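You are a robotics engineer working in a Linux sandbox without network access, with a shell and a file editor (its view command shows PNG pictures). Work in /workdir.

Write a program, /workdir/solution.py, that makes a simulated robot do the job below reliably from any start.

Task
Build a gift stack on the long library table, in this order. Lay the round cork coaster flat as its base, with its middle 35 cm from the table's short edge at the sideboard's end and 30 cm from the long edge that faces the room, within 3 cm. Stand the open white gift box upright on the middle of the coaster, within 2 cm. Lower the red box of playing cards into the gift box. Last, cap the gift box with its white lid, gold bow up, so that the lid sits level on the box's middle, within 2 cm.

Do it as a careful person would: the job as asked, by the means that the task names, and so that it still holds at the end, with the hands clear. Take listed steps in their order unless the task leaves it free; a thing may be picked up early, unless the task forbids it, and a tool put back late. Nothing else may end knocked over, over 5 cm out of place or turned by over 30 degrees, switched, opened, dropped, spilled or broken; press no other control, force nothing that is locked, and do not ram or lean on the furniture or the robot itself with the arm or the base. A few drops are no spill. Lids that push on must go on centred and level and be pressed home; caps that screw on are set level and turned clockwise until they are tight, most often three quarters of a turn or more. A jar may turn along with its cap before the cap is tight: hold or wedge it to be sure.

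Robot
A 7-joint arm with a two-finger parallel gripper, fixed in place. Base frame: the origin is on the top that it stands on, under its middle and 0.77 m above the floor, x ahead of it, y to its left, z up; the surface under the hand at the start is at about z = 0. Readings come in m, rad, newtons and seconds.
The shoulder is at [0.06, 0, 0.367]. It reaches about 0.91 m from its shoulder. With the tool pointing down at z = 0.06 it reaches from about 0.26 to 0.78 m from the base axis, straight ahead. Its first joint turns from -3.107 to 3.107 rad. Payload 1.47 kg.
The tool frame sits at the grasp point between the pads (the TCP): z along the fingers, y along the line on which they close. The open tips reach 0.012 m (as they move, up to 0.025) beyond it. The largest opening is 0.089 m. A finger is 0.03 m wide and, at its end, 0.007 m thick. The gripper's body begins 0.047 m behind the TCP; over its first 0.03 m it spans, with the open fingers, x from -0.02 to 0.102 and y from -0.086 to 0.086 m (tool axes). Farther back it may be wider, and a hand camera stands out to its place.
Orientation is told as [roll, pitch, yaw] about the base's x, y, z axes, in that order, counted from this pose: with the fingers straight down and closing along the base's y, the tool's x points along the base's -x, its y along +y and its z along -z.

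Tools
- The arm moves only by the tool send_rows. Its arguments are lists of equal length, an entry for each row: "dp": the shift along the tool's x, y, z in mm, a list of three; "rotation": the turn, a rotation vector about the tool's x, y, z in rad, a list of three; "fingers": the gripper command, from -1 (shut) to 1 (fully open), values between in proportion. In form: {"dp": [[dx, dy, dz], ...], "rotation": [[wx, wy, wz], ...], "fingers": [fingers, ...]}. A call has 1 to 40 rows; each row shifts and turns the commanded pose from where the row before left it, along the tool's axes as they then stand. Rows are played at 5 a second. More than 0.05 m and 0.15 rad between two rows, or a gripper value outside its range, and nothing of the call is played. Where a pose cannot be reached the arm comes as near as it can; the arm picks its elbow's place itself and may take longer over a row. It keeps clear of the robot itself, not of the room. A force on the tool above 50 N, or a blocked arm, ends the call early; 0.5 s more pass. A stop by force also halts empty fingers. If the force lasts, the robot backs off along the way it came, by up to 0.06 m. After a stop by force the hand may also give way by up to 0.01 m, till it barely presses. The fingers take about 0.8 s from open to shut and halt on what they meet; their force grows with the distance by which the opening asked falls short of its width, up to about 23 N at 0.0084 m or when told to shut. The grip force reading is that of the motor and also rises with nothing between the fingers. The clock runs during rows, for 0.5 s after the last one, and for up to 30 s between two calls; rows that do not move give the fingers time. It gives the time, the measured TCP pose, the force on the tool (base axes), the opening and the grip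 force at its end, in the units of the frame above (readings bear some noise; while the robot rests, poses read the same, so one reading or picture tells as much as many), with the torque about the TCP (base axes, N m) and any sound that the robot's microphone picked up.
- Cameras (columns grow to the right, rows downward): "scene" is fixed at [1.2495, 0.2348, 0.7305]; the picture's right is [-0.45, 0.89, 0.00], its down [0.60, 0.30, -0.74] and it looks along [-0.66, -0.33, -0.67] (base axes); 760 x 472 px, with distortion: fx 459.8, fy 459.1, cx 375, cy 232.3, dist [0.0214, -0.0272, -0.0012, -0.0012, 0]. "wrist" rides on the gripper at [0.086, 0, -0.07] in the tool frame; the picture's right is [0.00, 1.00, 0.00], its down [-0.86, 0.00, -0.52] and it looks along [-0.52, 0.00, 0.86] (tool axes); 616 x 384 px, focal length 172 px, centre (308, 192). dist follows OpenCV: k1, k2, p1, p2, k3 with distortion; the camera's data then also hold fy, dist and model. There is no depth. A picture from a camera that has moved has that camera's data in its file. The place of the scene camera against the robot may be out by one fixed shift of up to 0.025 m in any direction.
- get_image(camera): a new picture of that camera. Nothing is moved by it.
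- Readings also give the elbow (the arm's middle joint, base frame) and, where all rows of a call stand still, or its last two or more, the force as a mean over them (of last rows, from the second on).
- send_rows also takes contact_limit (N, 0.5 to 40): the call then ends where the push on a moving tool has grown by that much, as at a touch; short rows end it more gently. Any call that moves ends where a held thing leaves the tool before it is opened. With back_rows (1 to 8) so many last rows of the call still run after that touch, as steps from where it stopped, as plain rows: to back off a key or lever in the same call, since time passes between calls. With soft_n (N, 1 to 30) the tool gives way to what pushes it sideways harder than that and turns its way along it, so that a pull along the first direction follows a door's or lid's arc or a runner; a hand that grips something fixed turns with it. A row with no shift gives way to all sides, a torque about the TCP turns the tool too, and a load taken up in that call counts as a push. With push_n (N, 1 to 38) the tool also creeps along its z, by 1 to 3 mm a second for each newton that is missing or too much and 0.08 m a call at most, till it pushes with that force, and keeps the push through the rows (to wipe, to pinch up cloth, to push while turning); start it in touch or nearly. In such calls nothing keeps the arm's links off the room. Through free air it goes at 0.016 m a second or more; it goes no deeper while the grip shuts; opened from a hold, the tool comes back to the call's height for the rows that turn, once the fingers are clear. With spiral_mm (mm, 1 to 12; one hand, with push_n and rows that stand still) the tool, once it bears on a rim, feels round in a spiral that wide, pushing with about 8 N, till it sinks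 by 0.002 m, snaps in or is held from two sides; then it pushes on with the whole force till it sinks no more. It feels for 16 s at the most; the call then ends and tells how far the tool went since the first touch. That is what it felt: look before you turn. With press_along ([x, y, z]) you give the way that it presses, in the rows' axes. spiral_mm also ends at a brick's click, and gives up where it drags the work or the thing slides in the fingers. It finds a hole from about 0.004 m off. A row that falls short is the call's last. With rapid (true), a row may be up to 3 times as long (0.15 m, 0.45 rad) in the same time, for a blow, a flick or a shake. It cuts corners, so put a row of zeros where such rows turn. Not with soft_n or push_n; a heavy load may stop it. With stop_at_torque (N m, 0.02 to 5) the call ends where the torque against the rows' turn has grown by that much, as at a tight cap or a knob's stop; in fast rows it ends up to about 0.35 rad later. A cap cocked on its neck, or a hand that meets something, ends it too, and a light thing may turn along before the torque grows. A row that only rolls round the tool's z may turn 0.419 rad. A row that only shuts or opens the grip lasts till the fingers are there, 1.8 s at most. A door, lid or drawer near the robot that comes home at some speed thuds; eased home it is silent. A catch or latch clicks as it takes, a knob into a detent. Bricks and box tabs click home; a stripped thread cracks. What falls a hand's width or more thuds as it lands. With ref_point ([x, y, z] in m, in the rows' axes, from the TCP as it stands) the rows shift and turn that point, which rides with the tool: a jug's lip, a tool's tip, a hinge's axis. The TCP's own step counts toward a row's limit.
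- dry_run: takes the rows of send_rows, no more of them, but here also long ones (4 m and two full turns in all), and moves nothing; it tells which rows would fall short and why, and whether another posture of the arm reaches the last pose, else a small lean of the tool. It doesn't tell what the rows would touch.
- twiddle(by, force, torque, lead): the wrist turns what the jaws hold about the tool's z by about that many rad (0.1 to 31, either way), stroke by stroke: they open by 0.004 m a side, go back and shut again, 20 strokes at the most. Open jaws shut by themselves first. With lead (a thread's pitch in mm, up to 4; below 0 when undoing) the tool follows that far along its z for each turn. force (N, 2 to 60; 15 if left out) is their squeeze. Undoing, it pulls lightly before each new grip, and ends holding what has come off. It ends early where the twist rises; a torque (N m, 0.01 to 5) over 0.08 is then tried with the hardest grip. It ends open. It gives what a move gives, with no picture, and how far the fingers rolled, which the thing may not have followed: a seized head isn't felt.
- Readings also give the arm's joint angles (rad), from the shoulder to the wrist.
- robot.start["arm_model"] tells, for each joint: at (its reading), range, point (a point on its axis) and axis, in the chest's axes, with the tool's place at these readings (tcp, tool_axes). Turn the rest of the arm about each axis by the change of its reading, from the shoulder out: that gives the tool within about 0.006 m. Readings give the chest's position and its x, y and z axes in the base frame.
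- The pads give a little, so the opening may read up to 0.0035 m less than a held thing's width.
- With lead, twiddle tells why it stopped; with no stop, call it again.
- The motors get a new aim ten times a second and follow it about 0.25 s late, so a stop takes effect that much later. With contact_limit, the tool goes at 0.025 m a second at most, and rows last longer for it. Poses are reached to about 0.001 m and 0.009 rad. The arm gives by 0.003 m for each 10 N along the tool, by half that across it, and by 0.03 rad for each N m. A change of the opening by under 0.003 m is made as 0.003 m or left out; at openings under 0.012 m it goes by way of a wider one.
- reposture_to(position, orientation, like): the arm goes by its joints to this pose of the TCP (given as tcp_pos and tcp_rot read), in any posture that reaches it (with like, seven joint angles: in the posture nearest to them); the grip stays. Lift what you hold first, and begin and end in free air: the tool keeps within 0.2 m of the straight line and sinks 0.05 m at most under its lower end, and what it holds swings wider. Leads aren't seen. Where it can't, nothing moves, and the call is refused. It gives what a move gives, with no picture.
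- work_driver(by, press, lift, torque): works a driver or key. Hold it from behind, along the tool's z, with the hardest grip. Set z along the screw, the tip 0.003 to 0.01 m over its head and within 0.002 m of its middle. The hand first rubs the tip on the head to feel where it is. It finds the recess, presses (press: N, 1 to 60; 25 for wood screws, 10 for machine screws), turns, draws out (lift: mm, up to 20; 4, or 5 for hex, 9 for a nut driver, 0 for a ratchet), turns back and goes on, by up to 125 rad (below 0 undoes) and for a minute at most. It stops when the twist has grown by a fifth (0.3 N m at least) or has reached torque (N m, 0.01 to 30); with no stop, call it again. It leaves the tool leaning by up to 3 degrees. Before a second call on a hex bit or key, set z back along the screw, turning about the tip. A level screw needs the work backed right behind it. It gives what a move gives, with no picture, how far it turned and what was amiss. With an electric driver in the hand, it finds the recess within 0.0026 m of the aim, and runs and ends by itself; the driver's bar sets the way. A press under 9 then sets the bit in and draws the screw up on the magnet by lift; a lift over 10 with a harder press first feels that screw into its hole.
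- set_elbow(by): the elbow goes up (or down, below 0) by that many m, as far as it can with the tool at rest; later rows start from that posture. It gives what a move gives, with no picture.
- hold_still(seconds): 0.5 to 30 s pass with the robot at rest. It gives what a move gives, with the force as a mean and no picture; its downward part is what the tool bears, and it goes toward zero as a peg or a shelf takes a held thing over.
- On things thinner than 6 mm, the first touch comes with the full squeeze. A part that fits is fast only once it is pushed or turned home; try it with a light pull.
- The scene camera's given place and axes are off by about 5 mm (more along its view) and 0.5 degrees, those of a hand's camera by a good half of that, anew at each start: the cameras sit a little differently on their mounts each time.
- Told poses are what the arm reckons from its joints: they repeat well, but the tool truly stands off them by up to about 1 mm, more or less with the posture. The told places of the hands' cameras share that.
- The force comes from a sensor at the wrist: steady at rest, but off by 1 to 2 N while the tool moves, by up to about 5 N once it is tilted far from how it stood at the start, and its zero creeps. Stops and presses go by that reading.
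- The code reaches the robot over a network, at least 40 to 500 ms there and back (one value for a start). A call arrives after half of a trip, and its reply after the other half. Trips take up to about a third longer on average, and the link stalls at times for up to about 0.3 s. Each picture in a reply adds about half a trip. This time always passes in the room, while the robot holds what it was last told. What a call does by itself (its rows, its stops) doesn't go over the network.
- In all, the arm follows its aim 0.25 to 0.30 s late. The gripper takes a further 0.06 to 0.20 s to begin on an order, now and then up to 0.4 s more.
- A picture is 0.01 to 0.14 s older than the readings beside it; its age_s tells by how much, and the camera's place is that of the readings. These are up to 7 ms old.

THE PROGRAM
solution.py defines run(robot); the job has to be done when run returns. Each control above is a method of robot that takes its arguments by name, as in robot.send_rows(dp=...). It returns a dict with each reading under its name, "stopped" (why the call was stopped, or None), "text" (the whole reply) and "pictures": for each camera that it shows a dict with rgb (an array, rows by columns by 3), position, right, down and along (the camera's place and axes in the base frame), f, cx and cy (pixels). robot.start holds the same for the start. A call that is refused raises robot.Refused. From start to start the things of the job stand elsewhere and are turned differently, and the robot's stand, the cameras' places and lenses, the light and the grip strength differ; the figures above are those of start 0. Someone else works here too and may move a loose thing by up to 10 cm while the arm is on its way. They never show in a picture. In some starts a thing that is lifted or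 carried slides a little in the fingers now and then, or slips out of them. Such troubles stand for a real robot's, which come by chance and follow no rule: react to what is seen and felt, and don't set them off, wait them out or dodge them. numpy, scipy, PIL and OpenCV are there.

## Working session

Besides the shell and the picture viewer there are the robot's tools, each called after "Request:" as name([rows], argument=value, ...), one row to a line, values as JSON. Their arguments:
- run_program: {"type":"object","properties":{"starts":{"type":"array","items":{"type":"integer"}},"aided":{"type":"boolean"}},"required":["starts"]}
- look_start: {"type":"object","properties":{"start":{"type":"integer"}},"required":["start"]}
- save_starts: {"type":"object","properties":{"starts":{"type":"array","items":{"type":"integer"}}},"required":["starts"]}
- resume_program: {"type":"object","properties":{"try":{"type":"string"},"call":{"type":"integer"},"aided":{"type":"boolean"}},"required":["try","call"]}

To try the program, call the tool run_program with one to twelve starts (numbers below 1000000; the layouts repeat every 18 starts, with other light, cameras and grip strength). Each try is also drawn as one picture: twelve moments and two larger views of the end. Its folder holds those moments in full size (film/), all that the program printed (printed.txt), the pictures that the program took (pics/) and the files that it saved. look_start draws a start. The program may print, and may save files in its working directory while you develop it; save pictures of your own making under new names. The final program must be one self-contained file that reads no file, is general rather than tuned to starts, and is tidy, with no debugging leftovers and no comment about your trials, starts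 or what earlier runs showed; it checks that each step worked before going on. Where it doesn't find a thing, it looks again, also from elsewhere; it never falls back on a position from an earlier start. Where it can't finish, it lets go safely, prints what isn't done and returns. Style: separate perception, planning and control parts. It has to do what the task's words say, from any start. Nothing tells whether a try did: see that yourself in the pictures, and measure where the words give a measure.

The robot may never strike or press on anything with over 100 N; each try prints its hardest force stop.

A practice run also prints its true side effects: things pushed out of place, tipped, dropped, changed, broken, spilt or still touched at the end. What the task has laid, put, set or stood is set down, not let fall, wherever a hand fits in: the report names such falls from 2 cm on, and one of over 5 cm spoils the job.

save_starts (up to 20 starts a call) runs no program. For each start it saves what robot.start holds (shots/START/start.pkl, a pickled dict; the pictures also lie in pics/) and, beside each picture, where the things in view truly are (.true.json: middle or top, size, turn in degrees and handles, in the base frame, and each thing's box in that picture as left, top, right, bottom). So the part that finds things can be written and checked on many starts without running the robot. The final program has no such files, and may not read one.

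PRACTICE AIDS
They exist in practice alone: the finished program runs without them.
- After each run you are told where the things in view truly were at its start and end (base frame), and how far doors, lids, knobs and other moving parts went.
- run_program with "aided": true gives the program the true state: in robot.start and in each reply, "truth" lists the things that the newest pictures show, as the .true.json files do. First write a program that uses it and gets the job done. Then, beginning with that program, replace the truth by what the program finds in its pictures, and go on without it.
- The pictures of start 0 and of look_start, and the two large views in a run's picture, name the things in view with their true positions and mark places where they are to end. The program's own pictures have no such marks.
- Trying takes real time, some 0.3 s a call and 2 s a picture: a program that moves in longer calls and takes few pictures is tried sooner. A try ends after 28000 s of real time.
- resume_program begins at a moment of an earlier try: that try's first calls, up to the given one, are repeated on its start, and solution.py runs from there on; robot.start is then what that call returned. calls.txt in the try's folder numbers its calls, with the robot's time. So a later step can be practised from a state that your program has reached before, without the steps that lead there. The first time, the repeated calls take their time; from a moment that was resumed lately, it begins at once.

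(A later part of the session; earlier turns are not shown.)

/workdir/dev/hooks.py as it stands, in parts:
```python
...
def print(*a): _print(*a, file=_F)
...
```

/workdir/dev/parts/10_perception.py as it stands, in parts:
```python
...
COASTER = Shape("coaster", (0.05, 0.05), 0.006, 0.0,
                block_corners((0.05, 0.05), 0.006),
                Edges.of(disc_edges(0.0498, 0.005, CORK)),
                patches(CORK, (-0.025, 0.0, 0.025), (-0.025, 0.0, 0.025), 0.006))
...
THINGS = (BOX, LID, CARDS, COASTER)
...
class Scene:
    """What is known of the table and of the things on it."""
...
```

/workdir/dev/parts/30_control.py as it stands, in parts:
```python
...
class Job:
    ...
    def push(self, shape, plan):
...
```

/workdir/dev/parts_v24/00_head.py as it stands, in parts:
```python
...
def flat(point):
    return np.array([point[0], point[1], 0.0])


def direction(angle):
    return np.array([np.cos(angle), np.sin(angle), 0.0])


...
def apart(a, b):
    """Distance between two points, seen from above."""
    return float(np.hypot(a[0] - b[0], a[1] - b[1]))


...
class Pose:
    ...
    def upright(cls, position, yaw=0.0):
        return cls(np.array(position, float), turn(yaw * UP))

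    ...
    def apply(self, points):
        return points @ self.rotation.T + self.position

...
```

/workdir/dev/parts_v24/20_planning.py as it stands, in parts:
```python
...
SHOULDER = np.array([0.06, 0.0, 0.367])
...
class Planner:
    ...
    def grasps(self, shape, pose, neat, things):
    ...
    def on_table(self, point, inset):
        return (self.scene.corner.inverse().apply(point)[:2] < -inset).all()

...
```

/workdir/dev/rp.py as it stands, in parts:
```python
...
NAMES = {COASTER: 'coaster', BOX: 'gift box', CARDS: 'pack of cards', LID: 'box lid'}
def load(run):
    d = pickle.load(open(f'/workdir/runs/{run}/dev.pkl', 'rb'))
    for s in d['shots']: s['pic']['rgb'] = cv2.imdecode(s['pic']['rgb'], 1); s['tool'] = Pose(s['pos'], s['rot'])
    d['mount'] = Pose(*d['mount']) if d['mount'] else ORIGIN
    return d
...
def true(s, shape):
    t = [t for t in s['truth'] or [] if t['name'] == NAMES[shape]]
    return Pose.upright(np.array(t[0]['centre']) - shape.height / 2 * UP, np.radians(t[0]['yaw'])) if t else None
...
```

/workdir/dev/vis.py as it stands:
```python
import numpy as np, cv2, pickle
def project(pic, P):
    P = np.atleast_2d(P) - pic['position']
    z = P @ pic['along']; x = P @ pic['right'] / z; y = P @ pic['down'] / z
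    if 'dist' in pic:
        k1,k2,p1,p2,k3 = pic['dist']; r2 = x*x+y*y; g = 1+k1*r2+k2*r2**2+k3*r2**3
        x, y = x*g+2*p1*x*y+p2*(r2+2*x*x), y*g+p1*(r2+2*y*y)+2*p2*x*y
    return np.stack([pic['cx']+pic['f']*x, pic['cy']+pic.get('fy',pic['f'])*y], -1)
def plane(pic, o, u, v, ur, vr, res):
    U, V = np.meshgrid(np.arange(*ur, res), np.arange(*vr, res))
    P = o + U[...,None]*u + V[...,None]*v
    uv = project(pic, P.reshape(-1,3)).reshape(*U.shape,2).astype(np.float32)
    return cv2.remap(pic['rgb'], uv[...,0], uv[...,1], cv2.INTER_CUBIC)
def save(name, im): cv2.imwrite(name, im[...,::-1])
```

Request:
run_program(starts=[72,73,74,75,76,77,78,79,80])

```text
start 72: the program ran to its end; ended at 286 s after 134 calls; force stops 0; side effects: none; picture: runs/024_start72/film.png
truly, at the start (base frame, m): coaster middle [0.594, 0.054, 0.003], turned -3.0 degrees; left part of the library table top [0.67, -0.25, 0.0], turned 0.0 degrees; gift box middle [0.755, -0.12, 0.049], turned -16.0 degrees; pack of cards middle [0.48, -0.232, 0.01], turned -29.0 degrees; box lid middle [0.731, -0.354, 0.026], turned -102.0 degrees
truly, at the end (base frame, m): left part of the library table top [0.67, -0.25, 0.0], turned 0.0 degrees; gift box middle [0.605, -0.152, 0.055], turned -45.0 degrees; box lid middle [0.605, -0.152, 0.103], turned -135.0 degrees
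truly, parts that move: spray bottle trigger turns from 0 (shut) to 20 (open) degrees: -0 at the start, -0 to -0 on the way, -0 at the end; radio tuning knob turns from 0 (shut) to 270 (open) degrees: 0 at the start, 0 to 0 on the way, 0 at the end; radio volume knob turns from 0 (shut) to 270 (open) degrees: 0 at the start, 0 to 0 on the way, 0 at the end
The gift stack is built.

start 73: the program ran to its end; ended at 376 s after 162 calls; force stops 0; side effects: none; picture: runs/024_start73/film.png
truly, at the start (base frame, m): coaster middle [0.373, 0.057, 0.003], turned -177.0 degrees; left part of the library table top [0.62, -0.25, 0.0], turned 0.0 degrees; gift box middle [0.716, 0.069, 0.049], turned -59.0 degrees; pack of cards middle [0.433, -0.353, 0.01], turned 19.0 degrees; box lid middle [0.736, -0.325, 0.026], turned 163.0 degrees; water bowl middle [0.3, -0.39, 0.034], turned 180.0 degrees; spray bottle trigger middle [0.402, -0.588, 0.225], turned to -0.0 degrees (shut 0.0, open 20.0); spray bottle middle [0.37, -0.57, 0.135], turned 150.0 degrees; jar candle middle [0.15, -0.21, 0.045], turned 180.0 degrees; pillar candle middle [0.12, -0.39, 0.06], turned 180.0 degrees; radio tuning knob middle [0.598, -0.497, 0.056], turned to 0.0 degrees (shut 0.0, open 270.0); succulent middle [0.19, -0.55, 0.053], turned 180.0 degrees; radio volume knob middle [0.644, -0.504, 0.056], turned to 0.0 degrees (shut 0.0, open 270.0)
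truly, at the end (base frame, m): gift box middle [0.545, -0.15, 0.055], turned -105.0 degrees; box lid middle [0.544, -0.151, 0.103], turned 165.0 degrees
truly, parts that move: spray bottle trigger turns from 0 (shut) to 20 (open) degrees: -0 at the start, -0 to -0 on the way, -0 at the end; radio tuning knob turns from 0 (shut) to 270 (open) degrees: 0 at the start, 0 to 0 on the way, 0 at the end; radio volume knob turns from 0 (shut) to 270 (open) degrees: 0 at the start, 0 to 0 on the way, 0 at the end
The gift stack is built.

start 74: the program ran to its end; ended at 296 s after 133 calls; force stops 0; side effects: none; picture: runs/024_start74/film.png
truly, at the start (base frame, m): coaster middle [0.492, -0.074, 0.003], turned -110.0 degrees; left part of the library table top [0.67, -0.25, 0.0], turned 0.0 degrees; gift box middle [0.715, 0.006, 0.049], turned -164.0 degrees; pack of cards middle [0.618, -0.306, 0.01], turned -106.0 degrees; box lid middle [0.825, -0.189, 0.026], turned 129.0 degrees; jar candle middle [0.2, -0.21, 0.045], turned 180.0 degrees; water bowl middle [0.35, -0.39, 0.034], turned 180.0 degrees
truly, at the end (base frame, m): left part of the library table top [0.67, -0.25, 0.0], turned 0.0 degrees; gift box middle [0.602, -0.154, 0.055], turned -165.0 degrees; box lid middle [0.603, -0.154, 0.103], turned 105.0 degrees
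truly, parts that move: spray bottle trigger turns from 0 (shut) to 20 (open) degrees: -0 at the start, -0 to -0 on the way, -0 at the end; radio tuning knob turns from 0 (shut) to 270 (open) degrees: 0 at the start, 0 to 0 on the way, 0 at the end; radio volume knob turns from 0 (shut) to 270 (open) degrees: 0 at the start, 0 to 0 on the way, 0 at the end
The gift stack is built.

start 75: the program ran to its end; ended at 273 s after 132 calls; force stops 0; side effects: none; picture: runs/024_start75/film.png
truly, at the start (base frame, m): coaster middle [0.592, 0.051, 0.003], turned 148.0 degrees; left part of the library table top [0.67, -0.2, 0.0], turned 0.0 degrees; gift box middle [0.815, -0.014, 0.049], turned 26.0 degrees; pack of cards middle [0.505, -0.29, 0.01], turned 117.0 degrees; box lid middle [0.8, -0.226, 0.026], turned -19.0 degrees
truly, at the end (base frame, m): gift box middle [0.603, -0.096, 0.055], turned 2.0 degrees; box lid middle [0.602, -0.096, 0.103], turned 2.0 degrees
truly, parts that move: spray bottle trigger turns from 0 (shut) to 20 (open) degrees: -0 at the start, -0 to -0 on the way, -0 at the end; radio tuning knob turns from 0 (shut) to 270 (open) degrees: 0 at the start, 0 to 0 on the way, 0 at the end; radio volume knob turns from 0 (shut) to 270 (open) degrees: 0 at the start, 0 to 0 on the way, 0 at the end
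The gift stack is built.

start 76: the program ran to its end; ended at 277 s after 141 calls; force stops 0; side effects: none; picture: runs/024_start76/film.png
truly, at the start (base frame, m): coaster middle [0.603, 0.109, 0.003], turned 172.0 degrees; left part of the library table top [0.67, -0.2, 0.0], turned 0.0 degrees; gift box middle [0.822, 0.099, 0.049], turned 44.0 degrees; pack of cards middle [0.533, -0.279, 0.01], turned 119.0 degrees; box lid middle [0.795, -0.219, 0.026], turned 4.0 degrees; jar candle middle [0.2, -0.16, 0.045], turned 180.0 degrees; water bowl middle [0.35, -0.34, 0.034], turned 180.0 degrees
truly, at the end (base frame, m): left part of the library table top [0.67, -0.2, 0.0], turned 0.0 degrees; gift box middle [0.602, -0.103, 0.055], turned 0.0 degrees; box lid middle [0.602, -0.103, 0.103], turned 1.0 degrees
truly, parts that move: spray bottle trigger turns from 0 (shut) to 20 (open) degrees: -0 at the start, -0 to -0 on the way, -0 at the end; radio tuning knob turns from 0 (shut) to 270 (open) degrees: 0 at the start, 0 to 0 on the way, 0 at the end; radio volume knob turns from 0 (shut) to 270 (open) degrees: 0 at the start, 0 to 0 on the way, 0 at the end
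The gift stack is built.

start 77: the program ran to its end; ended at 367 s after 159 calls; force stops 0; side effects: none; picture: runs/024_start77/film.png
truly, at the start (base frame, m): coaster middle [0.619, -0.007, 0.003], turned -34.0 degrees; left part of the library table top [0.67, -0.2, 0.0], turned 0.0 degrees; gift box middle [0.786, 0.141, 0.049], turned 82.0 degrees; pack of cards middle [0.476, -0.321, 0.01], turned -177.0 degrees; box lid middle [0.733, -0.322, 0.026], turned -167.0 degrees; water bowl middle [0.35, -0.34, 0.034], turned -180.0 degrees; spray bottle trigger middle [0.452, -0.538, 0.225], turned to -0.0 degrees (shut 0.0, open 20.0); jar candle middle [0.2, -0.16, 0.045], turned 180.0 degrees; pillar candle middle [0.17, -0.34, 0.06], turned -180.0 degrees; spray bottle middle [0.42, -0.52, 0.135], turned 150.0 degrees
truly, at the end (base frame, m): gift box middle [0.603, -0.107, 0.055], turned 75.0 degrees; box lid middle [0.603, -0.107, 0.103], turned 75.0 degrees
truly, parts that move: spray bottle trigger turns from 0 (shut) to 20 (open) degrees: -0 at the start, -0 to -0 on the way, -0 at the end; radio tuning knob turns from 0 (shut) to 270 (open) degrees: 0 at the start, 0 to 0 on the way, 0 at the end; radio volume knob turns from 0 (shut) to 270 (open) degrees: 0 at the start, 0 to 0 on the way, 0 at the end
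The gift stack is built.

start 78: the program ran to its end; ended at 492 s after 235 calls; force stops 0; side effects: none; picture: runs/024_start78/film.png
truly, at the start (base frame, m): coaster middle [0.735, 0.094, 0.003], turned -137.0 degrees; left part of the library table top [0.67, -0.2, 0.0], turned 0.0 degrees; gift box middle [0.797, -0.125, 0.049], turned -98.0 degrees; pack of cards middle [0.477, -0.191, 0.01], turned -3.0 degrees; box lid middle [0.724, -0.361, 0.026], turned -88.0 degrees; pillar candle middle [0.17, -0.34, 0.06], turned 180.0 degrees; water bowl middle [0.35, -0.34, 0.034], turned 180.0 degrees; jar candle middle [0.2, -0.16, 0.045], turned 180.0 degrees; spray bottle trigger middle [0.452, -0.538, 0.225], turned to -0.0 degrees (shut 0.0, open 20.0); bud vase middle [0.04, -0.31, 0.075], turned 180.0 degrees; door key middle [0.1, -0.22, 0.001], turned 30.0 degrees; succulent middle [0.24, -0.5, 0.053], turned 180.0 degrees; spray bottle middle [0.42, -0.52, 0.135], turned 150.0 degrees; glass vase middle [0.07, -0.49, 0.11], turned 180.0 degrees
truly, at the end (base frame, m): coaster middle [0.819, 0.122, 0.003], turned -134.0 degrees; left part of the library table top [0.67, -0.2, 0.0], turned 0.0 degrees; gift box middle [0.797, -0.125, 0.049], turned -98.0 degrees; pack of cards middle [0.477, -0.191, 0.01], turned -3.0 degrees; box lid middle [0.724, -0.361, 0.026], turned -88.0 degrees
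truly, parts that move: spray bottle trigger turns from 0 (shut) to 20 (open) degrees: -0 at the start, -0 to -0 on the way, -0 at the end; radio tuning knob turns from 0 (shut) to 270 (open) degrees: 0 at the start, 0 to 0 on the way, 0 at the end; radio volume knob turns from 0 (shut) to 270 (open) degrees: 0 at the start, 0 to 0 on the way, 0 at the end
Setback: the hand met something on its way down.
Setback: the coaster is out of reach.
Setback: the coaster is out of reach.
Setback: the coaster is out of reach.
Setback: the coaster is out of reach.
Setback: the coaster is out of reach.
Setback: the coaster is out of reach.
Setback: the coaster is out of reach.
Setback: the coaster is out of reach.
Setback: the coaster is out of reach.
Setback: the coaster is out of reach.
Setback: the coaster is out of reach.
Setback: the coaster is out of reach.
Setback: the coaster is out of reach.
Setback: the coaster is out of reach.
Setback: the coaster is out of reach.
Setback: the coaster is out of reach.
Setback: the coaster is out of reach.
Setback: the coaster is out of reach.
Setback: the coaster is out of reach.
Setback: the coaster is out of reach.
Setback: the coaster is out of reach.
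Setback: the coaster is out of reach.
Setback: the coaster is out of reach.
Not done: the coaster is not at its place; the gift box is not on the coaster; the cards are not in the gift box; the lid is not on the gift box.

start 79: the program ran to its end; ended at 482 s after 204 calls; force stops 0; side effects: none; picture: runs/024_start79/film.png
truly, at the start (base frame, m): coaster middle [0.445, 0.015, 0.003], turned -1.0 degrees; left part of the library table top [0.67, -0.25, 0.0], turned 0.0 degrees; gift box middle [0.79, -0.021, 0.049], turned -170.0 degrees; pack of cards middle [0.609, -0.426, 0.01], turned -30.0 degrees; box lid middle [0.853, -0.291, 0.026], turned 127.0 degrees; water bowl middle [0.35, -0.39, 0.034], turned 180.0 degrees; jar candle middle [0.2, -0.21, 0.045], turned 180.0 degrees; pillar candle middle [0.17, -0.39, 0.06], turned 180.0 degrees; spray bottle trigger middle [0.452, -0.588, 0.225], turned to -0.0 degrees (shut 0.0, open 20.0); spray bottle middle [0.42, -0.57, 0.135], turned 150.0 degrees
truly, at the end (base frame, m): left part of the library table top [0.67, -0.25, 0.0], turned 0.0 degrees; gift box middle [0.6, -0.151, 0.055], turned 166.0 degrees; box lid middle [0.6, -0.151, 0.103], turned 166.0 degrees
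truly, parts that move: spray bottle trigger turns from 0 (shut) to 20 (open) degrees: -0 at the start, -0 to -0 on the way, -0 at the end; radio tuning knob turns from 0 (shut) to 270 (open) degrees: 0 at the start, 0 to 0 on the way, 0 at the end; radio volume knob turns from 0 (shut) to 270 (open) degrees: 0 at the start, 0 to 0 on the way, 0 at the end
Setback: the coaster is no longer where it was.
Setback: a move was stopped: stopped in row 5: the held thing left the tool; the commanded pose is now the measured one.
The gift stack is built.

start 80: the program ran to its end; ended at 278 s after 136 calls; force stops 0; side effects: none; picture: runs/024_start80/film.png
truly, at the start (base frame, m): coaster middle [0.45, -0.06, 0.003], turned -139.0 degrees; left part of the library table top [0.62, -0.25, 0.0], turned 0.0 degrees; gift box middle [0.779, 0.026, 0.049], turned -67.0 degrees; pack of cards middle [0.373, -0.231, 0.01], turned -83.0 degrees; box lid middle [0.761, -0.199, 0.026], turned 82.0 degrees
truly, at the end (base frame, m): left part of the library table top [0.62, -0.25, 0.0], turned 0.0 degrees; gift box middle [0.551, -0.153, 0.055], turned -134.0 degrees; box lid middle [0.55, -0.153, 0.103], turned 136.0 degrees
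truly, parts that move: spray bottle trigger turns from 0 (shut) to 20 (open) degrees: -0 at the start, -0 to -0 on the way, -0 at the end; radio tuning knob turns from 0 (shut) to 270 (open) degrees: 0 at the start, 0 to 0 on the way, 0 at the end; radio volume knob turns from 0 (shut) to 270 (open) degrees: 0 at the start, 0 to 0 on the way, 0 at the end
The gift stack is built.
```

```bash
cd /workdir/dev; cat > t_reach.py <<'E'
from rp import *
import json, glob
from multiprocessing import Pool
class Open:
    def room(self, p): return np.full(len(p), 1.0)
def layout(n):
    T = {}
    for f in glob.glob(f'/workdir/shots/{n}/**/*.true.json', recursive=True):
        j = json.load(open(f)); j = j if isinstance(j, list) else next(v for v in j.values() if isinstance(v, list))
        T.update({t['name']: t for t in j})
    sc = Scene.__new__(Scene); sc.free = Open(); sc.cards_inside = False
    sc.poses = {k: Pose.upright(flat(T[NAMES[k]]['centre']), np.radians(T[NAMES[k]]['yaw'])) for k in THINGS}
    t = T['left part of the library table']; yaw = np.radians(t['yaw']); goal = Pose.upright(flat(t['top']), yaw).apply(np.array([-0.07, 0.1, 0]))
    sc.corner = Pose.upright(goal, yaw) @ Pose.upright([0.35, 0.30, 0]); return sc
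def work(n):
    sc = layout(n); base = dict(sc.poses); out = []
    for k in THINGS:
        bad = tot = 0; near = 9
        for a, dy in product(np.arange(12) * np.pi / 6, (0,) if k is COASTER else (-0.3, 0, 0.3)):
            p = Pose.upright(base[k].position + 0.1 * direction(a), base[k].yaw + dy); sc.poses = {**base, k: p}; pl = Planner(sc)
            if not pl.on_table(p.position, k.half[0]) or any(apart(p.position, q.position) < k.half[0] + o.half[0] + 0.01 for o, q in base.items() if o is not k): continue
            tot += 1
            try: pl.push() if k is COASTER else next(pl.grasps(k, p, False, {}))
            except (Setback, StopIteration): bad += 1; near = min(near, apart(p.position, SHOULDER))
        if bad: out.append(f'{k.name[-5:]} {bad}/{tot} from {near:.2f}')
    return n, out
if __name__ == '__main__':
    print('; '.join(f'{n}: ' + ', '.join(o) for n, o in Pool(2).map(work, range(18)) if o))
E
time python t_reach.py
```

```text
0: lid 4/33 from 0.84; 6: lid 1/36 from 0.86, aster 3/9 from 0.76; 7: lid 3/21 from 0.88, cards 15/36 from 0.72; 12: lid 3/21 from 0.89, cards 1/30 from 0.72; 13: lid 4/27 from 0.86; 15: lid 3/24 from 0.88; 17: lid 3/27 from 0.88
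real	0m13.953s
user	0m26.858s
sys	0m0.075s
```

```bash
cd /workdir/dev; cat parts/00_head.py; cat parts/20_planning.py
```

```text
"""Build a gift stack: coaster, gift box, playing cards, lid.

Perception  fits edge models of the things and of the table's corner to wrist-camera pictures.
Planning    picks pushes, grasps and paths that are in reach and keep clear of the clutter.
Control     carries them out with guarded moves, and checks each step before the next.
"""
import copy
from dataclasses import dataclass, replace
from itertools import product

import cv2
import numpy as np
from scipy.spatial.transform import Rotation

FROM_SHORT_EDGE = 0.35
FROM_LONG_EDGE = 0.30

UP = np.array([0.0, 0.0, 1.0])


class Setback(Exception):
    """A step did not go as planned; it may be tried again after a fresh look."""


# ----------------------------------------------------------------------------------------------
# Geometry
# ----------------------------------------------------------------------------------------------

def wrap(angle, period=2 * np.pi):
    return (angle + period / 2) % period - period / 2


def ramp(value, low, high):
    return np.clip((value - low) / (high - low), 0.0, 1.0)


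def flat(point):
    return np.array([point[0], point[1], 0.0])


def direction(angle):
    return np.array([np.cos(angle), np.sin(angle), 0.0])


def bearing(vector):
    return np.arctan2(vector[1], vector[0])


def apart(a, b):
    """Distance between two points, seen from above."""
    return float(np.hypot(a[0] - b[0], a[1] - b[1]))


def turn(vector):
    return Rotation.from_rotvec(vector).as_matrix()


def grid(*axes):
    return np.stack(np.meshgrid(*axes, indexing="ij"), -1).reshape(-1, len(axes))


@dataclass(frozen=True, eq=False)
class Pose:
    position: np.ndarray
    rotation: np.ndarray

    @classmethod
    def upright(cls, position, yaw=0.0):
        return cls(np.array(position, float), turn(yaw * UP))

    def __matmul__(self, other):
        return Pose(self.apply(other.position), self.rotation @ other.rotation)

    def inverse(self):
        return Pose(-self.position @ self.rotation, self.rotation.T)

    def apply(self, points):
        return points @ self.rotation.T + self.position

    def shifted(self, offset):
        return Pose(self.position + offset, self.rotation)

    def angle_to(self, other):
        return float(Rotation.from_matrix(self.rotation.T @ other.rotation).magnitude())

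    @property
    def yaw(self):
        return bearing(self.rotation[:, 0])

    @property
    def tilt(self):
        return float(np.arccos(np.clip(self.rotation[2, 2], -1.0, 1.0)))


def nudge(change):
    """The pose of a shift and a rotation vector, given in one row."""
    return Pose(change[:3], turn(change[3:]))


ORIGIN = nudge(np.zeros(6))


# ----------------------------------------------------------------------------------------------
# Planning
# ----------------------------------------------------------------------------------------------

SHOULDER = np.array([0.06, 0.0, 0.367])
WIDEST = 0.0888
FINGER_HALF = 0.015
HOVER = 0.21            # the hand's height while it travels empty
STAND_OFF = 0.05        # how far from a grasp the hand pauses for a look
MARGIN = 0.02           # the room that a plan would like to leave around hand and load
STEEP = 0.5             # tilted by more than this, a thing leans or stands on edge
OVERTURNED = 2.6        # tilted by more than this, the lid lies on its bow
FLIP = (1.2, -1.0)      # the hand's lean before and after it turns the lid over
FORK = 0.055            # the opening at which both finger tips bear on the coaster's rim


def hand_pose(position, heading, lean=0.0):
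    """Fingers down and camera toward heading, with the finger tips leaning that way by lean."""
    return Pose(np.array(position, float), turn(heading * UP) @ turn([0.0, -lean, 0.0]) @ np.diag([1.0, -1.0, -1.0]))


def azimuth(point):
    return bearing(point - SHOULDER)


def heading_of(hand):
    return bearing(hand.rotation[:, 1]) + np.pi / 2


def twist(hand):
    """How far the camera is turned from pointing away from the robot."""
    return wrap(heading_of(hand) - azimuth(hand.position))


def at_height(pose, height):
    return pose.shifted((height - pose.position[2]) * UP)


def blend(start, end, shares, start_twist=None):
    """Poses on the straight way between two hand poses; the wrist never turns through its limit."""
    first = azimuth(start.position) + (twist(start) if start_twist is None else start_twist)
    last = azimuth(start.position) + wrap(azimuth(end.position) - azimuth(start.position)) + twist(end)
    tilt = turn(-first * UP) @ start.rotation
    retilt = Rotation.from_matrix(tilt.T @ turn(-last * UP) @ end.rotation).as_rotvec()
    return [Pose(start.position + share * (end.position - start.position),
                 turn((first + share * (last - first)) * UP) @ tilt @ turn(share * retilt)) for share in shares]


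def in_reach(hand):
    axis = hand.rotation[:, 2]
    wrist = hand.position - 0.247 * axis - SHOULDER
    along = wrist @ axis
    stretch = np.hypot(along, np.linalg.norm(wrist - along * axis) - 0.076)
    return stretch < 0.642 and np.hypot(*wrist[:2]) > 0.21 and abs(twist(hand)) < 2.1


def tip_length(opening):
    """How far the finger tips reach beyond the grasp point."""
    return float(np.interp(opening, [0.0, 0.022, 0.044, 0.067, 0.078, 0.089],
                           [0.0246, 0.0254, 0.024, 0.0199, 0.0165, 0.0125]))


def hand_points(opening):
    """Points on the outside of the hand, in the tool's frame."""
    pad, tip, knuckle = opening / 2, tip_length(opening), 0.054 + 0.37 * opening
    finger = [(pad, tip), (pad + 0.007, tip), (pad + 0.013, 0.0), (pad + 0.014, -0.025),
              (pad + 0.028, -0.048), (knuckle, -0.07), (knuckle, -0.09)]
    ring = np.array([0.05 * direction(angle) for angle in np.arange(8) * np.pi / 4])
    return np.vstack([grid((-FINGER_HALF, FINGER_HALF), (-y, y), [z]) for y, z in finger] + [
        grid((-0.025, 0.025), (-0.052, 0.0, 0.052), (-0.05, -0.1)),
        grid((0.05, 0.078, 0.105), (-0.02, 0.02), (-0.07, -0.11)),
        grid([-0.055], (-0.025, 0.025), (-0.09, -0.14)),
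        *(ring - back * UP for back in (0.14, 0.18, 0.22, 0.27))])


def outline_points(shape):
    return np.vstack([shape.edges.point[::3], shape.corners]) if shape.period else shape.edges.point[::3]


@dataclass(frozen=True, eq=False)
class Move:
    """A hand pose to come down into, with what speaks against it."""
    hand: Pose
    opening: float
    cost: float
    blocker: Shape = None   # a thing of the job that is in the way
    thing: Pose = None      # where the move's thing is meant to be then
    end: Pose = None        # where the hand goes from there, in a push

    def backed_off(self, distance):
        """The hand on its way in: square to the face of the thing that it is to grasp, or else from above."""
        normal = self.thing.rotation[:, 2] if self.thing else UP
        return self.hand.shifted(distance * (normal if normal[2] > 0.2 else UP))


def cheapest(moves, what):
    moves = [move for move in moves if move is not None]
    if not moves:
        raise Setback(f"{what} is out of reach")
    return min(moves, key=lambda move: move.cost)


def survey_stations(focus, wider):
    """Hand poses that look down on the work area, from above it and from both sides."""
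    middle, radius = azimuth(focus), np.clip(apart(focus, SHOULDER), 0.5, 0.58)
    stations = [(0.0, radius - 0.04, 0.0, 0.5), (-0.45, radius, -1.5, 0.0), (0.3, radius, 1.5, 0.0)]
    if wider:
        stations = [(0.6, 0.5, 0.0, 0.5), (0.3, 0.42, 0.0, 0.0), (-0.3, 0.42, 0.0, 0.0),
                    (-0.25, 0.72, 0.0, 0.5), (0.15, 0.72, 0.0, 0.5)]
    return [hand_pose(flat(SHOULDER) + out * direction(middle + swing) + 0.36 * UP, middle + swing + spin, lean)
            for swing, out, spin, lean in stations]


def hooking_poses(seat):
    """The lid's way onto the box, which leaves it too little play to come straight down.

    Tilted, it dips one corner beside that of the box, draws it in, and is laid level with the walls in touch.
    """
    out = max((direction((quarter + 0.5) * np.pi / 2) for quarter in range(4)),
              key=lambda diagonal: seat.rotation @ diagonal @ direction(azimuth(seat.position)))
    corner = np.sqrt(2) * LID_INSIDE * out
    return [seat @ Pose(corner + aside * out + (BOX.height - LID_SEAT - dip) * UP, turn(tilt * np.cross(UP, out)))
            @ Pose.upright(-corner)
            for tilt, aside, dip in ((0.15, 0.007, -0.01), (0.15, 0.007, 0.008), (0.15, -0.0045, 0.008),
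                                     (0.0, -0.007, 0.009), (0.0, 0.0, 0.011))]


class Planner:
    def __init__(self, scene):
        self.scene = scene
        self.failed = []    # hand poses that could not be reached or gave no hold
        self.uneven = []    # places where a load came down on something

    def crowding(self, points, things):
        """The cost of points that come near the things or the clutter, and the thing they would hit."""
        room = self.scene.free.room(points)
        unproved = (0.3 * ramp(room, MARGIN, 0.0) ** 2 + ramp(room, 0.005, 0.0)) * ramp(points[:, 2], 0.22, 0.12)
        gaps = {shape: shape.distance(pose.inverse().apply(points)).min() for shape, pose in things.items()}
        nearest = min(gaps, key=gaps.get, default=None)
        cost = unproved.sum() + sum(4.0 * max(1.0 - gap / MARGIN, 0.0) ** 2 for gap in gaps.values())
        return cost, nearest if nearest and gaps[nearest] < 0.004 else None

    def others(self, *shapes):
        return {shape: pose for shape, pose in self.scene.poses.items() if shape not in (*shapes, COASTER)}

    def rate(self, hand, opening, dislike, things, load=None, **extras):
        """The move down into a hand pose, or None if it is out of reach."""
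        move = Move(hand, opening, dislike, **extras)
        before, body = move.backed_off(STAND_OFF), hand_points(opening)
        if not (in_reach(hand) and in_reach(at_height(before, HOVER))) or hand.apply(body)[:, 2].min() < -0.001:
            return None
        points = np.vstack([hand.apply(body), before.apply(body)] + ([] if load is None else [load]))
        cost, blocker = self.crowding(points, things)
        tried = sum(np.linalg.norm(hand.position - other.position) < 0.012 and hand.angle_to(other) < 0.2
                    for other in self.failed)
        sideways = hand.rotation[:, 2] @ direction(azimuth(hand.position) + np.pi / 2)
        strain = 0.15 * twist(hand) ** 2 + 4.0 * sideways ** 2
        return replace(move, cost=cost + dislike + strain + 2.0 * tried, blocker=blocker)

    # Pushing the coaster

    def strokes(self, start, end):
        """Ways to push the coaster from start to end with the two finger tips."""
        way = direction(bearing(end - start))
        lead = np.sqrt(COASTER.radius ** 2 - (FORK / 2) ** 2)
        travel = flat(end - start) + 0.014 * way
        for sense, lean in product((1, -1), (0.0, 0.15, 0.3, 0.45)):
            hand = hand_pose(flat(start) - (lead + 0.014) * way + 0.0018 * UP, bearing(sense * way), -sense * lean)
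            hand = hand @ Pose.upright([-sense * FINGER_HALF, 0.0, -tip_length(FORK)])
            last = hand.shifted(travel)
            if in_reach(last) and in_reach(at_height(last, HOVER)):
                sweep = np.vstack([hand.apply(hand_points(FORK)), flat(start) + outline_points(COASTER)])
                load = np.vstack([sweep + share * travel for share in np.linspace(0.1, 1.0, 10)])
                yield self.rate(hand, FORK, 2.0 * lean + 0.3 * (sense < 0), self.others(), load, end=last)

    def push(self):
        """The next push toward the goal: the straight one, or the first of two."""
        start, goal = self.scene.poses[COASTER].position, self.scene.goal
        moves = [move for move in self.strokes(start, goal) if move]
        if min((move.cost for move in moves), default=np.inf) > 3.0:
            for angle, length in product(np.arange(16) * np.pi / 8, (0.05, 0.1)):
                via = start + length * direction(angle)
                onward = [move for move in self.strokes(via, goal) if move and not move.blocker]
                if onward and self.on_table(via, 0.06):
                    rest = 2.0 + min(move.cost for move in onward)
                    moves += [replace(move, cost=move.cost + rest) for move in self.strokes(start, via) if move]
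        return cheapest(moves, "the coaster")

    # Making a thing fall flat

    def topple(self, shape):
        """A push with shut fingers: across a thing that stands on edge, or along the foot of one that leans."""
        pose, things = self.scene.poses[shape], self.others(shape)
        corners, middle, face = pose.apply(shape.corners), pose.apply(shape.middle), pose.rotation[:, 2]
        back, top = -direction(bearing(face)), corners[:, 2].max()
        if abs(face[2]) < 0.1:
            options = [(sense * back, top - 0.015, 0.04, 0.0) for sense in ((1, -1) if shape is CARDS else (1,))]
        else:
            options = [(sense * np.cross(UP, back), share * top, 0.15, 1.0)
                       for sense in (1, -1) for share in (0.15, 0.35)]
        moves = []
        for (way, height, length, slant), quarter, lean in product(options, range(4), (-0.3, 0.0, 0.3, 0.6)):
            level = middle + slant * (height - middle[2]) * (UP - face[2] * face) / (1 - face[2] ** 2)
            behind = ((middle - corners) @ way).max() + 0.05
            hand = hand_pose(flat(level) - behind * way + height * UP, bearing(way) + quarter * np.pi / 2, lean)
            hand = hand @ Pose.upright(-tip_length(0.0) * UP)
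            last = hand.shifted((0.05 + length) * way)
            fingers = hand.apply(hand_points(0.0))
            if in_reach(last) and self.on_table(last.position + shape.radius * way, 0.05):
                load = np.vstack([fingers + share * (last.position - hand.position) for share in np.linspace(0, 1, 8)])
                ahead = corners + (length + shape.radius / 2) * way
                dislike = abs(lean) + 0.2 * self.crowding(ahead, things)[0] + self.crowding(fingers, {shape: pose})[0]
                moves.append(self.rate(hand, 0.0, dislike, things, load, end=last))
        return replace(cheapest(moves, f"the {shape.name}"), blocker=None)

    # Grasping

    @staticmethod
    def box_holds():
        """(hand in the thing's frame, opening, dislike, how far the fingers will turn the thing)"""
        for side, sense, lean, slide in product(range(4), (1, -1), (0.0, 0.15, 0.3, 0.5, 0.7), (0.0, -0.025)):
            out = direction(side * np.pi / 2)
            heading = bearing(out) + sense * np.pi / 2
            grip = (BOX.half[0] - WALL / 2) * out + slide * direction(heading) + (BOX.height - 0.008) * UP
            yield hand_pose(grip, heading, lean), 0.04, 4.0 * lean ** 2 + 30 * abs(slide), 0.0

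    @staticmethod
    def card_holds(neat):
        leans, slides = ((0.0,), (0.0,)) if neat else ((-0.3, 0.0, 0.3, 0.6), (-0.025, 0.0, 0.025))
        for sense, lean, slide, opening in product((1, -1), leans, slides, (WIDEST, 0.078)):
            grip = slide * direction(np.pi / 2) + (0.026 + 0.002 * abs(lean)) * UP
            yield (hand_pose(grip, sense * np.pi / 2, lean), opening,
                   abs(lean) + 20 * abs(slide) + 40 * (WIDEST - opening), 0.0)

    @staticmethod
    def lid_holds(neat):
        leans, slides = ((0.0, 0.12, 0.24, 0.36), (0.0,)) if neat else (np.arange(7) * 0.15, (0.0, -0.014, -0.028))
        for flip, askew, lean, slide in product((0.0, np.pi), np.linspace(-0.9, 0.9, 13), leans, slides):
            opening = 0.028 + BOW_WIDTH / np.cos(askew) + 2 * FINGER_HALF * abs(np.tan(askew))
            height = LID_TOP + 0.0025 + tip_length(BOW_WIDTH) * np.cos(lean) + FINGER_HALF * np.sin(lean)
            grip = slide * direction(BOW_SKEW + flip) + height * UP
            yield (hand_pose(grip, BOW_SKEW + flip + askew, lean), min(opening, WIDEST),
                   3.0 * lean ** 2 + 25 * abs(slide) + 1.5 * abs(askew), askew)

    @staticmethod
    def skirt_holds():
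        overturned = nudge(np.array([0.0, 0.0, 0.0, np.pi, 0.0, 0.0]))
        for side, sense in product(range(4), (1, -1)):
            out = direction(side * np.pi / 2)
            heading = bearing(out) + sense * np.pi / 2
            grip = (LID.half[0] - WALL / 2) * out - 0.026 * direction(heading) + 0.007 * UP
            yield overturned @ hand_pose(grip, heading, FLIP[0]), 0.036, 0.0, 0.0

    def grasps(self, shape, pose, neat, things):
        if shape is LID:
            holds = self.skirt_holds() if pose.tilt > OVERTURNED else self.lid_holds(neat)
        else:
            holds = self.box_holds() if shape is BOX else self.card_holds(neat)
        for hold, opening, dislike, askew in holds:
            swing = Pose.upright(hold.position, askew) @ Pose.upright(-hold.position)
            dislike += 8.0 * abs(askew) * (pose.tilt > 0.1)     # turning it would shove what it leans on
            move = self.rate(pose @ hold, opening, dislike, things, thing=pose @ swing)
            if move:
                yield move

    def lies_handy(self, shape):
        """Whether a thing can be taken as it lies: about flat, or the lid with its bow in reach."""
        pose = self.scene.poses[shape]
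        return pose.tilt < STEEP or shape is LID and any(
            not move.blocker for move in self.grasps(shape, pose, False, self.others(shape)))

    def grasp(self, shape, neat=False):
        """The best hold on a thing. A neat hold is one with which the cards or the lid can be fitted to the box;
        where that is much worse than any hold, the thing is named as being in its own way."""
        pose, things = self.scene.poses[shape], self.others(shape)
        best = cheapest(self.grasps(shape, pose, False, things), f"the {shape.name}")
        if not neat:
            return best
        moves = [move for move in self.grasps(shape, pose, True, things) if not move.blocker]
        return cheapest(moves + [replace(best, cost=best.cost + 3.0, blocker=shape)], f"the {shape.name}")

    # Setting down

    def landing(self, shape, held, target, things, dislike=0.0):
        opening = WIDEST if shape is CARDS else 0.04
        outline = target.apply(outline_points(shape))
        load = np.vstack([outline + height * UP for height in (0.0, 0.05, 0.1)])
        return self.rate(target @ held.inverse(), opening, dislike, things, load, thing=target)

    def onto_coaster(self, held):
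        """The box on the coaster, turned so that it leaves the most room to take the cards."""
        middle = flat(self.scene.poses[COASTER].position) + COASTER.height * UP
        moves = []
        for yaw in np.arange(24) * np.pi / 12:
            move = self.landing(BOX, held, Pose.upright(middle, yaw), self.others(BOX))
            if move and CARDS in self.scene.poses and apart(self.scene.poses[CARDS].position, middle) < 0.22:
                later = min(self.grasps(CARDS, self.scene.poses[CARDS], True, {BOX: move.thing}),
                            key=lambda grasp: grasp.cost, default=None)
                if later:
                    move = replace(move, cost=move.cost + later.cost, blocker=CARDS if later.blocker else move.blocker)
            moves.append(move)
        return cheapest(moves, "the coaster")

    def onto_box(self, shape, held):
        """The cards across the box's floor, where the hand fits in, or the lid on its rim."""
        height, yaw = (BOX_FLOOR, np.pi / 4) if shape is CARDS else (LID_SEAT, 0.0)
        box = Pose.upright(self.scene.poses[BOX].position, self.scene.poses[BOX].yaw)
        targets = [box @ Pose.upright(height * UP, yaw + quarter * np.pi / 2) for quarter in range(4)]
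        return cheapest([self.landing(shape, held, target, self.others(shape, BOX)) for target in targets],
                        "the gift box")

    def beside_box(self, shape, held, now, over_rim):
        """A place next to the box where the load can be raised to its rim and the camera sees past the load."""
        seat = self.onto_box(shape, held)
        ahead = heading_of(seat.hand)
        moves = []
        for angle in np.arange(16) * np.pi / 8:
            spot = flat(seat.thing.position) + (BOX.radius + shape.radius + 0.02) * direction(ahead + angle)
            target = Pose(spot, seat.thing.rotation)
            if self.on_table(spot, shape.radius / 2) and in_reach(target.shifted(over_rim * UP) @ held.inverse()):
                beyond = max(apart(spot, SHOULDER) - apart(seat.thing.position, SHOULDER), 0.0)
                dislike = 8.0 * (apart(spot, now.position) + beyond) + 2.0 * np.cos(angle) ** 2
                moves.append(self.landing(shape, held, target, self.others(shape), dislike))
        return cheapest(moves, "the side of the gift box")

    def on_table(self, point, inset):
        return (self.scene.corner.inverse().apply(point)[:2] < -inset).all()

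    def spots(self, shape, now):
        """Places on the table, disliked as far as they are from now or in the way of the stack and the coaster."""
        goal = self.scene.goal
        coaster = self.scene.poses.get(COASTER, Pose.upright(goal)).position
        behind = 0.08 * direction(bearing(coaster - goal)) * (apart(coaster, goal) > 0.01)
        lane = np.linspace(coaster + behind, goal, 8)
        for out, swing in product(np.arange(0.36, 0.75, 0.03), np.arange(-0.84, 0.85, 0.06)):
            spot = flat(SHOULDER) + out * direction(azimuth(goal) + swing)
            if self.on_table(spot, shape.radius + 0.01):
                squeeze = max(0.21 - min(apart(spot, point) for point in lane), 0.0)
                uneven = sum(apart(spot, place) < 0.1 for place in self.uneven)
                yield spot, 3.0 * apart(spot, now.position) + 60 * squeeze + 6.0 * uneven

    def turning_over(self, held, now):
        """Where to prop the lid on its edge, so that it sinks flat, bow up, as the hand draws out from under it."""
        moves = []
        for (spot, dislike), spin in product(self.spots(LID, now), (-0.8, -0.4, 0.0, 0.4, 0.8)):
            hand = hand_pose(spot, azimuth(spot) + spin, FLIP[1])
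            hand = hand.shifted(spot - flat((hand @ held).position) - LID.underside(hand @ held) * UP)
            last = hand_pose(flat(hand.position) + 0.15 * direction(heading_of(hand)) + 0.035 * UP, heading_of(hand))
            if in_reach(last):
                fallen = Pose.upright(spot, heading_of(hand)).apply(1.5 * outline_points(LID))
                sweep = np.vstack([fallen, last.apply(hand_points(0.036))])
                moves.append(self.rate(hand, 0.036, dislike, self.others(LID), sweep, end=last))
        return cheapest(moves, "a free place")

    def parking(self, shape, held, now):
        """The best free place, counting how well the thing can be taken from there again."""
        landings = [self.landing(shape, held, Pose.upright(spot, now.yaw + spin), self.others(shape),
                                 dislike + 0.2 * abs(spin))
                    for spot, dislike in self.spots(shape, now)
                    for spin in (0.0, -twist(Pose.upright(spot, now.yaw) @ held.inverse()))]
        moves = []
        for move in sorted(filter(None, landings), key=lambda move: move.cost):
            if moves and move.cost > min(other.cost for other in moves):
                break
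            again = [grasp.cost for grasp in self.grasps(shape, move.thing, True, self.others(shape))]
            if again:
                moves.append(replace(move, cost=move.cost + min(again)))
        return cheapest(moves, "a free place")

    def carry_height(self, shape, held, start, end):
        """The least height of the load's underside at which it passes everything between two hand poses."""
        points = np.vstack([hand_points(WIDEST), held.apply(outline_points(shape))])
        ends = [hand.shifted(-shape.underside(hand @ held) * UP) for hand in (start, end)]
        sweep = np.vstack([hand.apply(points) for hand in blend(*ends, np.linspace(0.0, 1.0, 12))])
        dip = max(-sweep[:, 2].min(), 0.0)
        for clearance in (0.03, 0.08):
            if self.crowding(sweep + (dip + clearance) * UP, self.others(shape))[0] < 2.0:
                return dip + clearance
        return dip + 0.13
```

```bash
cd /workdir/dev; wc parts/*; cat t_reach.py; cat ed.py; cat build.sh; cat show.sh
```

```text
  102   281  2671 parts/00_head.py
  601  3478 28978 parts/10_perception.py
  380  2726 21580 parts/20_planning.py
  425  1750 18603 parts/30_control.py
 1508  8235 71832 total
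from rp import *
import json, glob
from multiprocessing import Pool
class Open:
    def room(self, p): return np.full(len(p), 1.0)
def layout(n):
    T = {}
    for f in glob.glob(f'/workdir/shots/{n}/**/*.true.json', recursive=True):
        j = json.load(open(f)); j = j if isinstance(j, list) else next(v for v in j.values() if isinstance(v, list))
        T.update({t['name']: t for t in j})
    sc = Scene.__new__(Scene); sc.free = Open(); sc.cards_inside = False
    sc.poses = {k: Pose.upright(flat(T[NAMES[k]]['centre']), np.radians(T[NAMES[k]]['yaw'])) for k in THINGS}
    t = T['left part of the library table']; yaw = np.radians(t['yaw']); goal = Pose.upright(flat(t['top']), yaw).apply(np.array([-0.07, 0.1, 0]))
    sc.corner = Pose.upright(goal, yaw) @ Pose.upright([0.35, 0.30, 0]); return sc
def work(n):
    sc = layout(n); base = dict(sc.poses); out = []
    for k in THINGS:
        bad = tot = 0; near = 9
        for a, dy in product(np.arange(12) * np.pi / 6, (0,) if k is COASTER else (-0.3, 0, 0.3)):
            p = Pose.upright(base[k].position + 0.1 * direction(a), base[k].yaw + dy); sc.poses = {**base, k: p}; pl = Planner(sc)
            if not pl.on_table(p.position, k.half[0]) or any(apart(p.position, q.position) < k.half[0] + o.half[0] + 0.01 for o, q in base.items() if o is not k): continue
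            tot += 1
            try: pl.push() if k is COASTER else next(pl.grasps(k, p, False, {}))
            except (Setback, StopIteration): bad += 1; near = min(near, apart(p.position, SHOULDER))
        if bad: out.append(f'{k.name[-5:]} {bad}/{tot} from {near:.2f}')
    return n, out
if __name__ == '__main__':
    print('; '.join(f'{n}: ' + ', '.join(o) for n, o in Pool(2).map(work, range(18)) if o))
P, Q, C, H = 'parts/10_perception.py', 'parts/20_planning.py', 'parts/30_control.py', 'hooks.py'
def sub(path, old, new, count=1):
    s = open(path).read()
    assert s.count(old) == count, (path, old, s.count(old))
    open(path, 'w').write(s.replace(old, new))
#!/bin/bash
cd /workdir/dev; cat parts/*.py > /workdir/solution.py
[ "$1" = dev ] && cat hooks.py $2 >> /workdir/solution.py
python -c "import sys; sys.dont_write_bytecode=True; sys.path.insert(0,'/workdir'); import solution" && wc -l /workdir/solution.py
#!/bin/bash
# compact log of a run
grep -v "   q \[" /workdir/runs/$1/log.txt | sed -e 's/stopped in row \([0-9]*\): the force on the tool changed by as much as was as[a-z]*/touch row \1/; s/playing cards/cards/g; s/gift box/box/g; s/ tilt 0\.[0-4]\/0//g; s/blocker None//; s/askew -\?0.00//; s/  */ /g; s/\[ /[/g; s/ \]/]/g; s/ \[\]$//' | cut -c1-${2:-210}
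```

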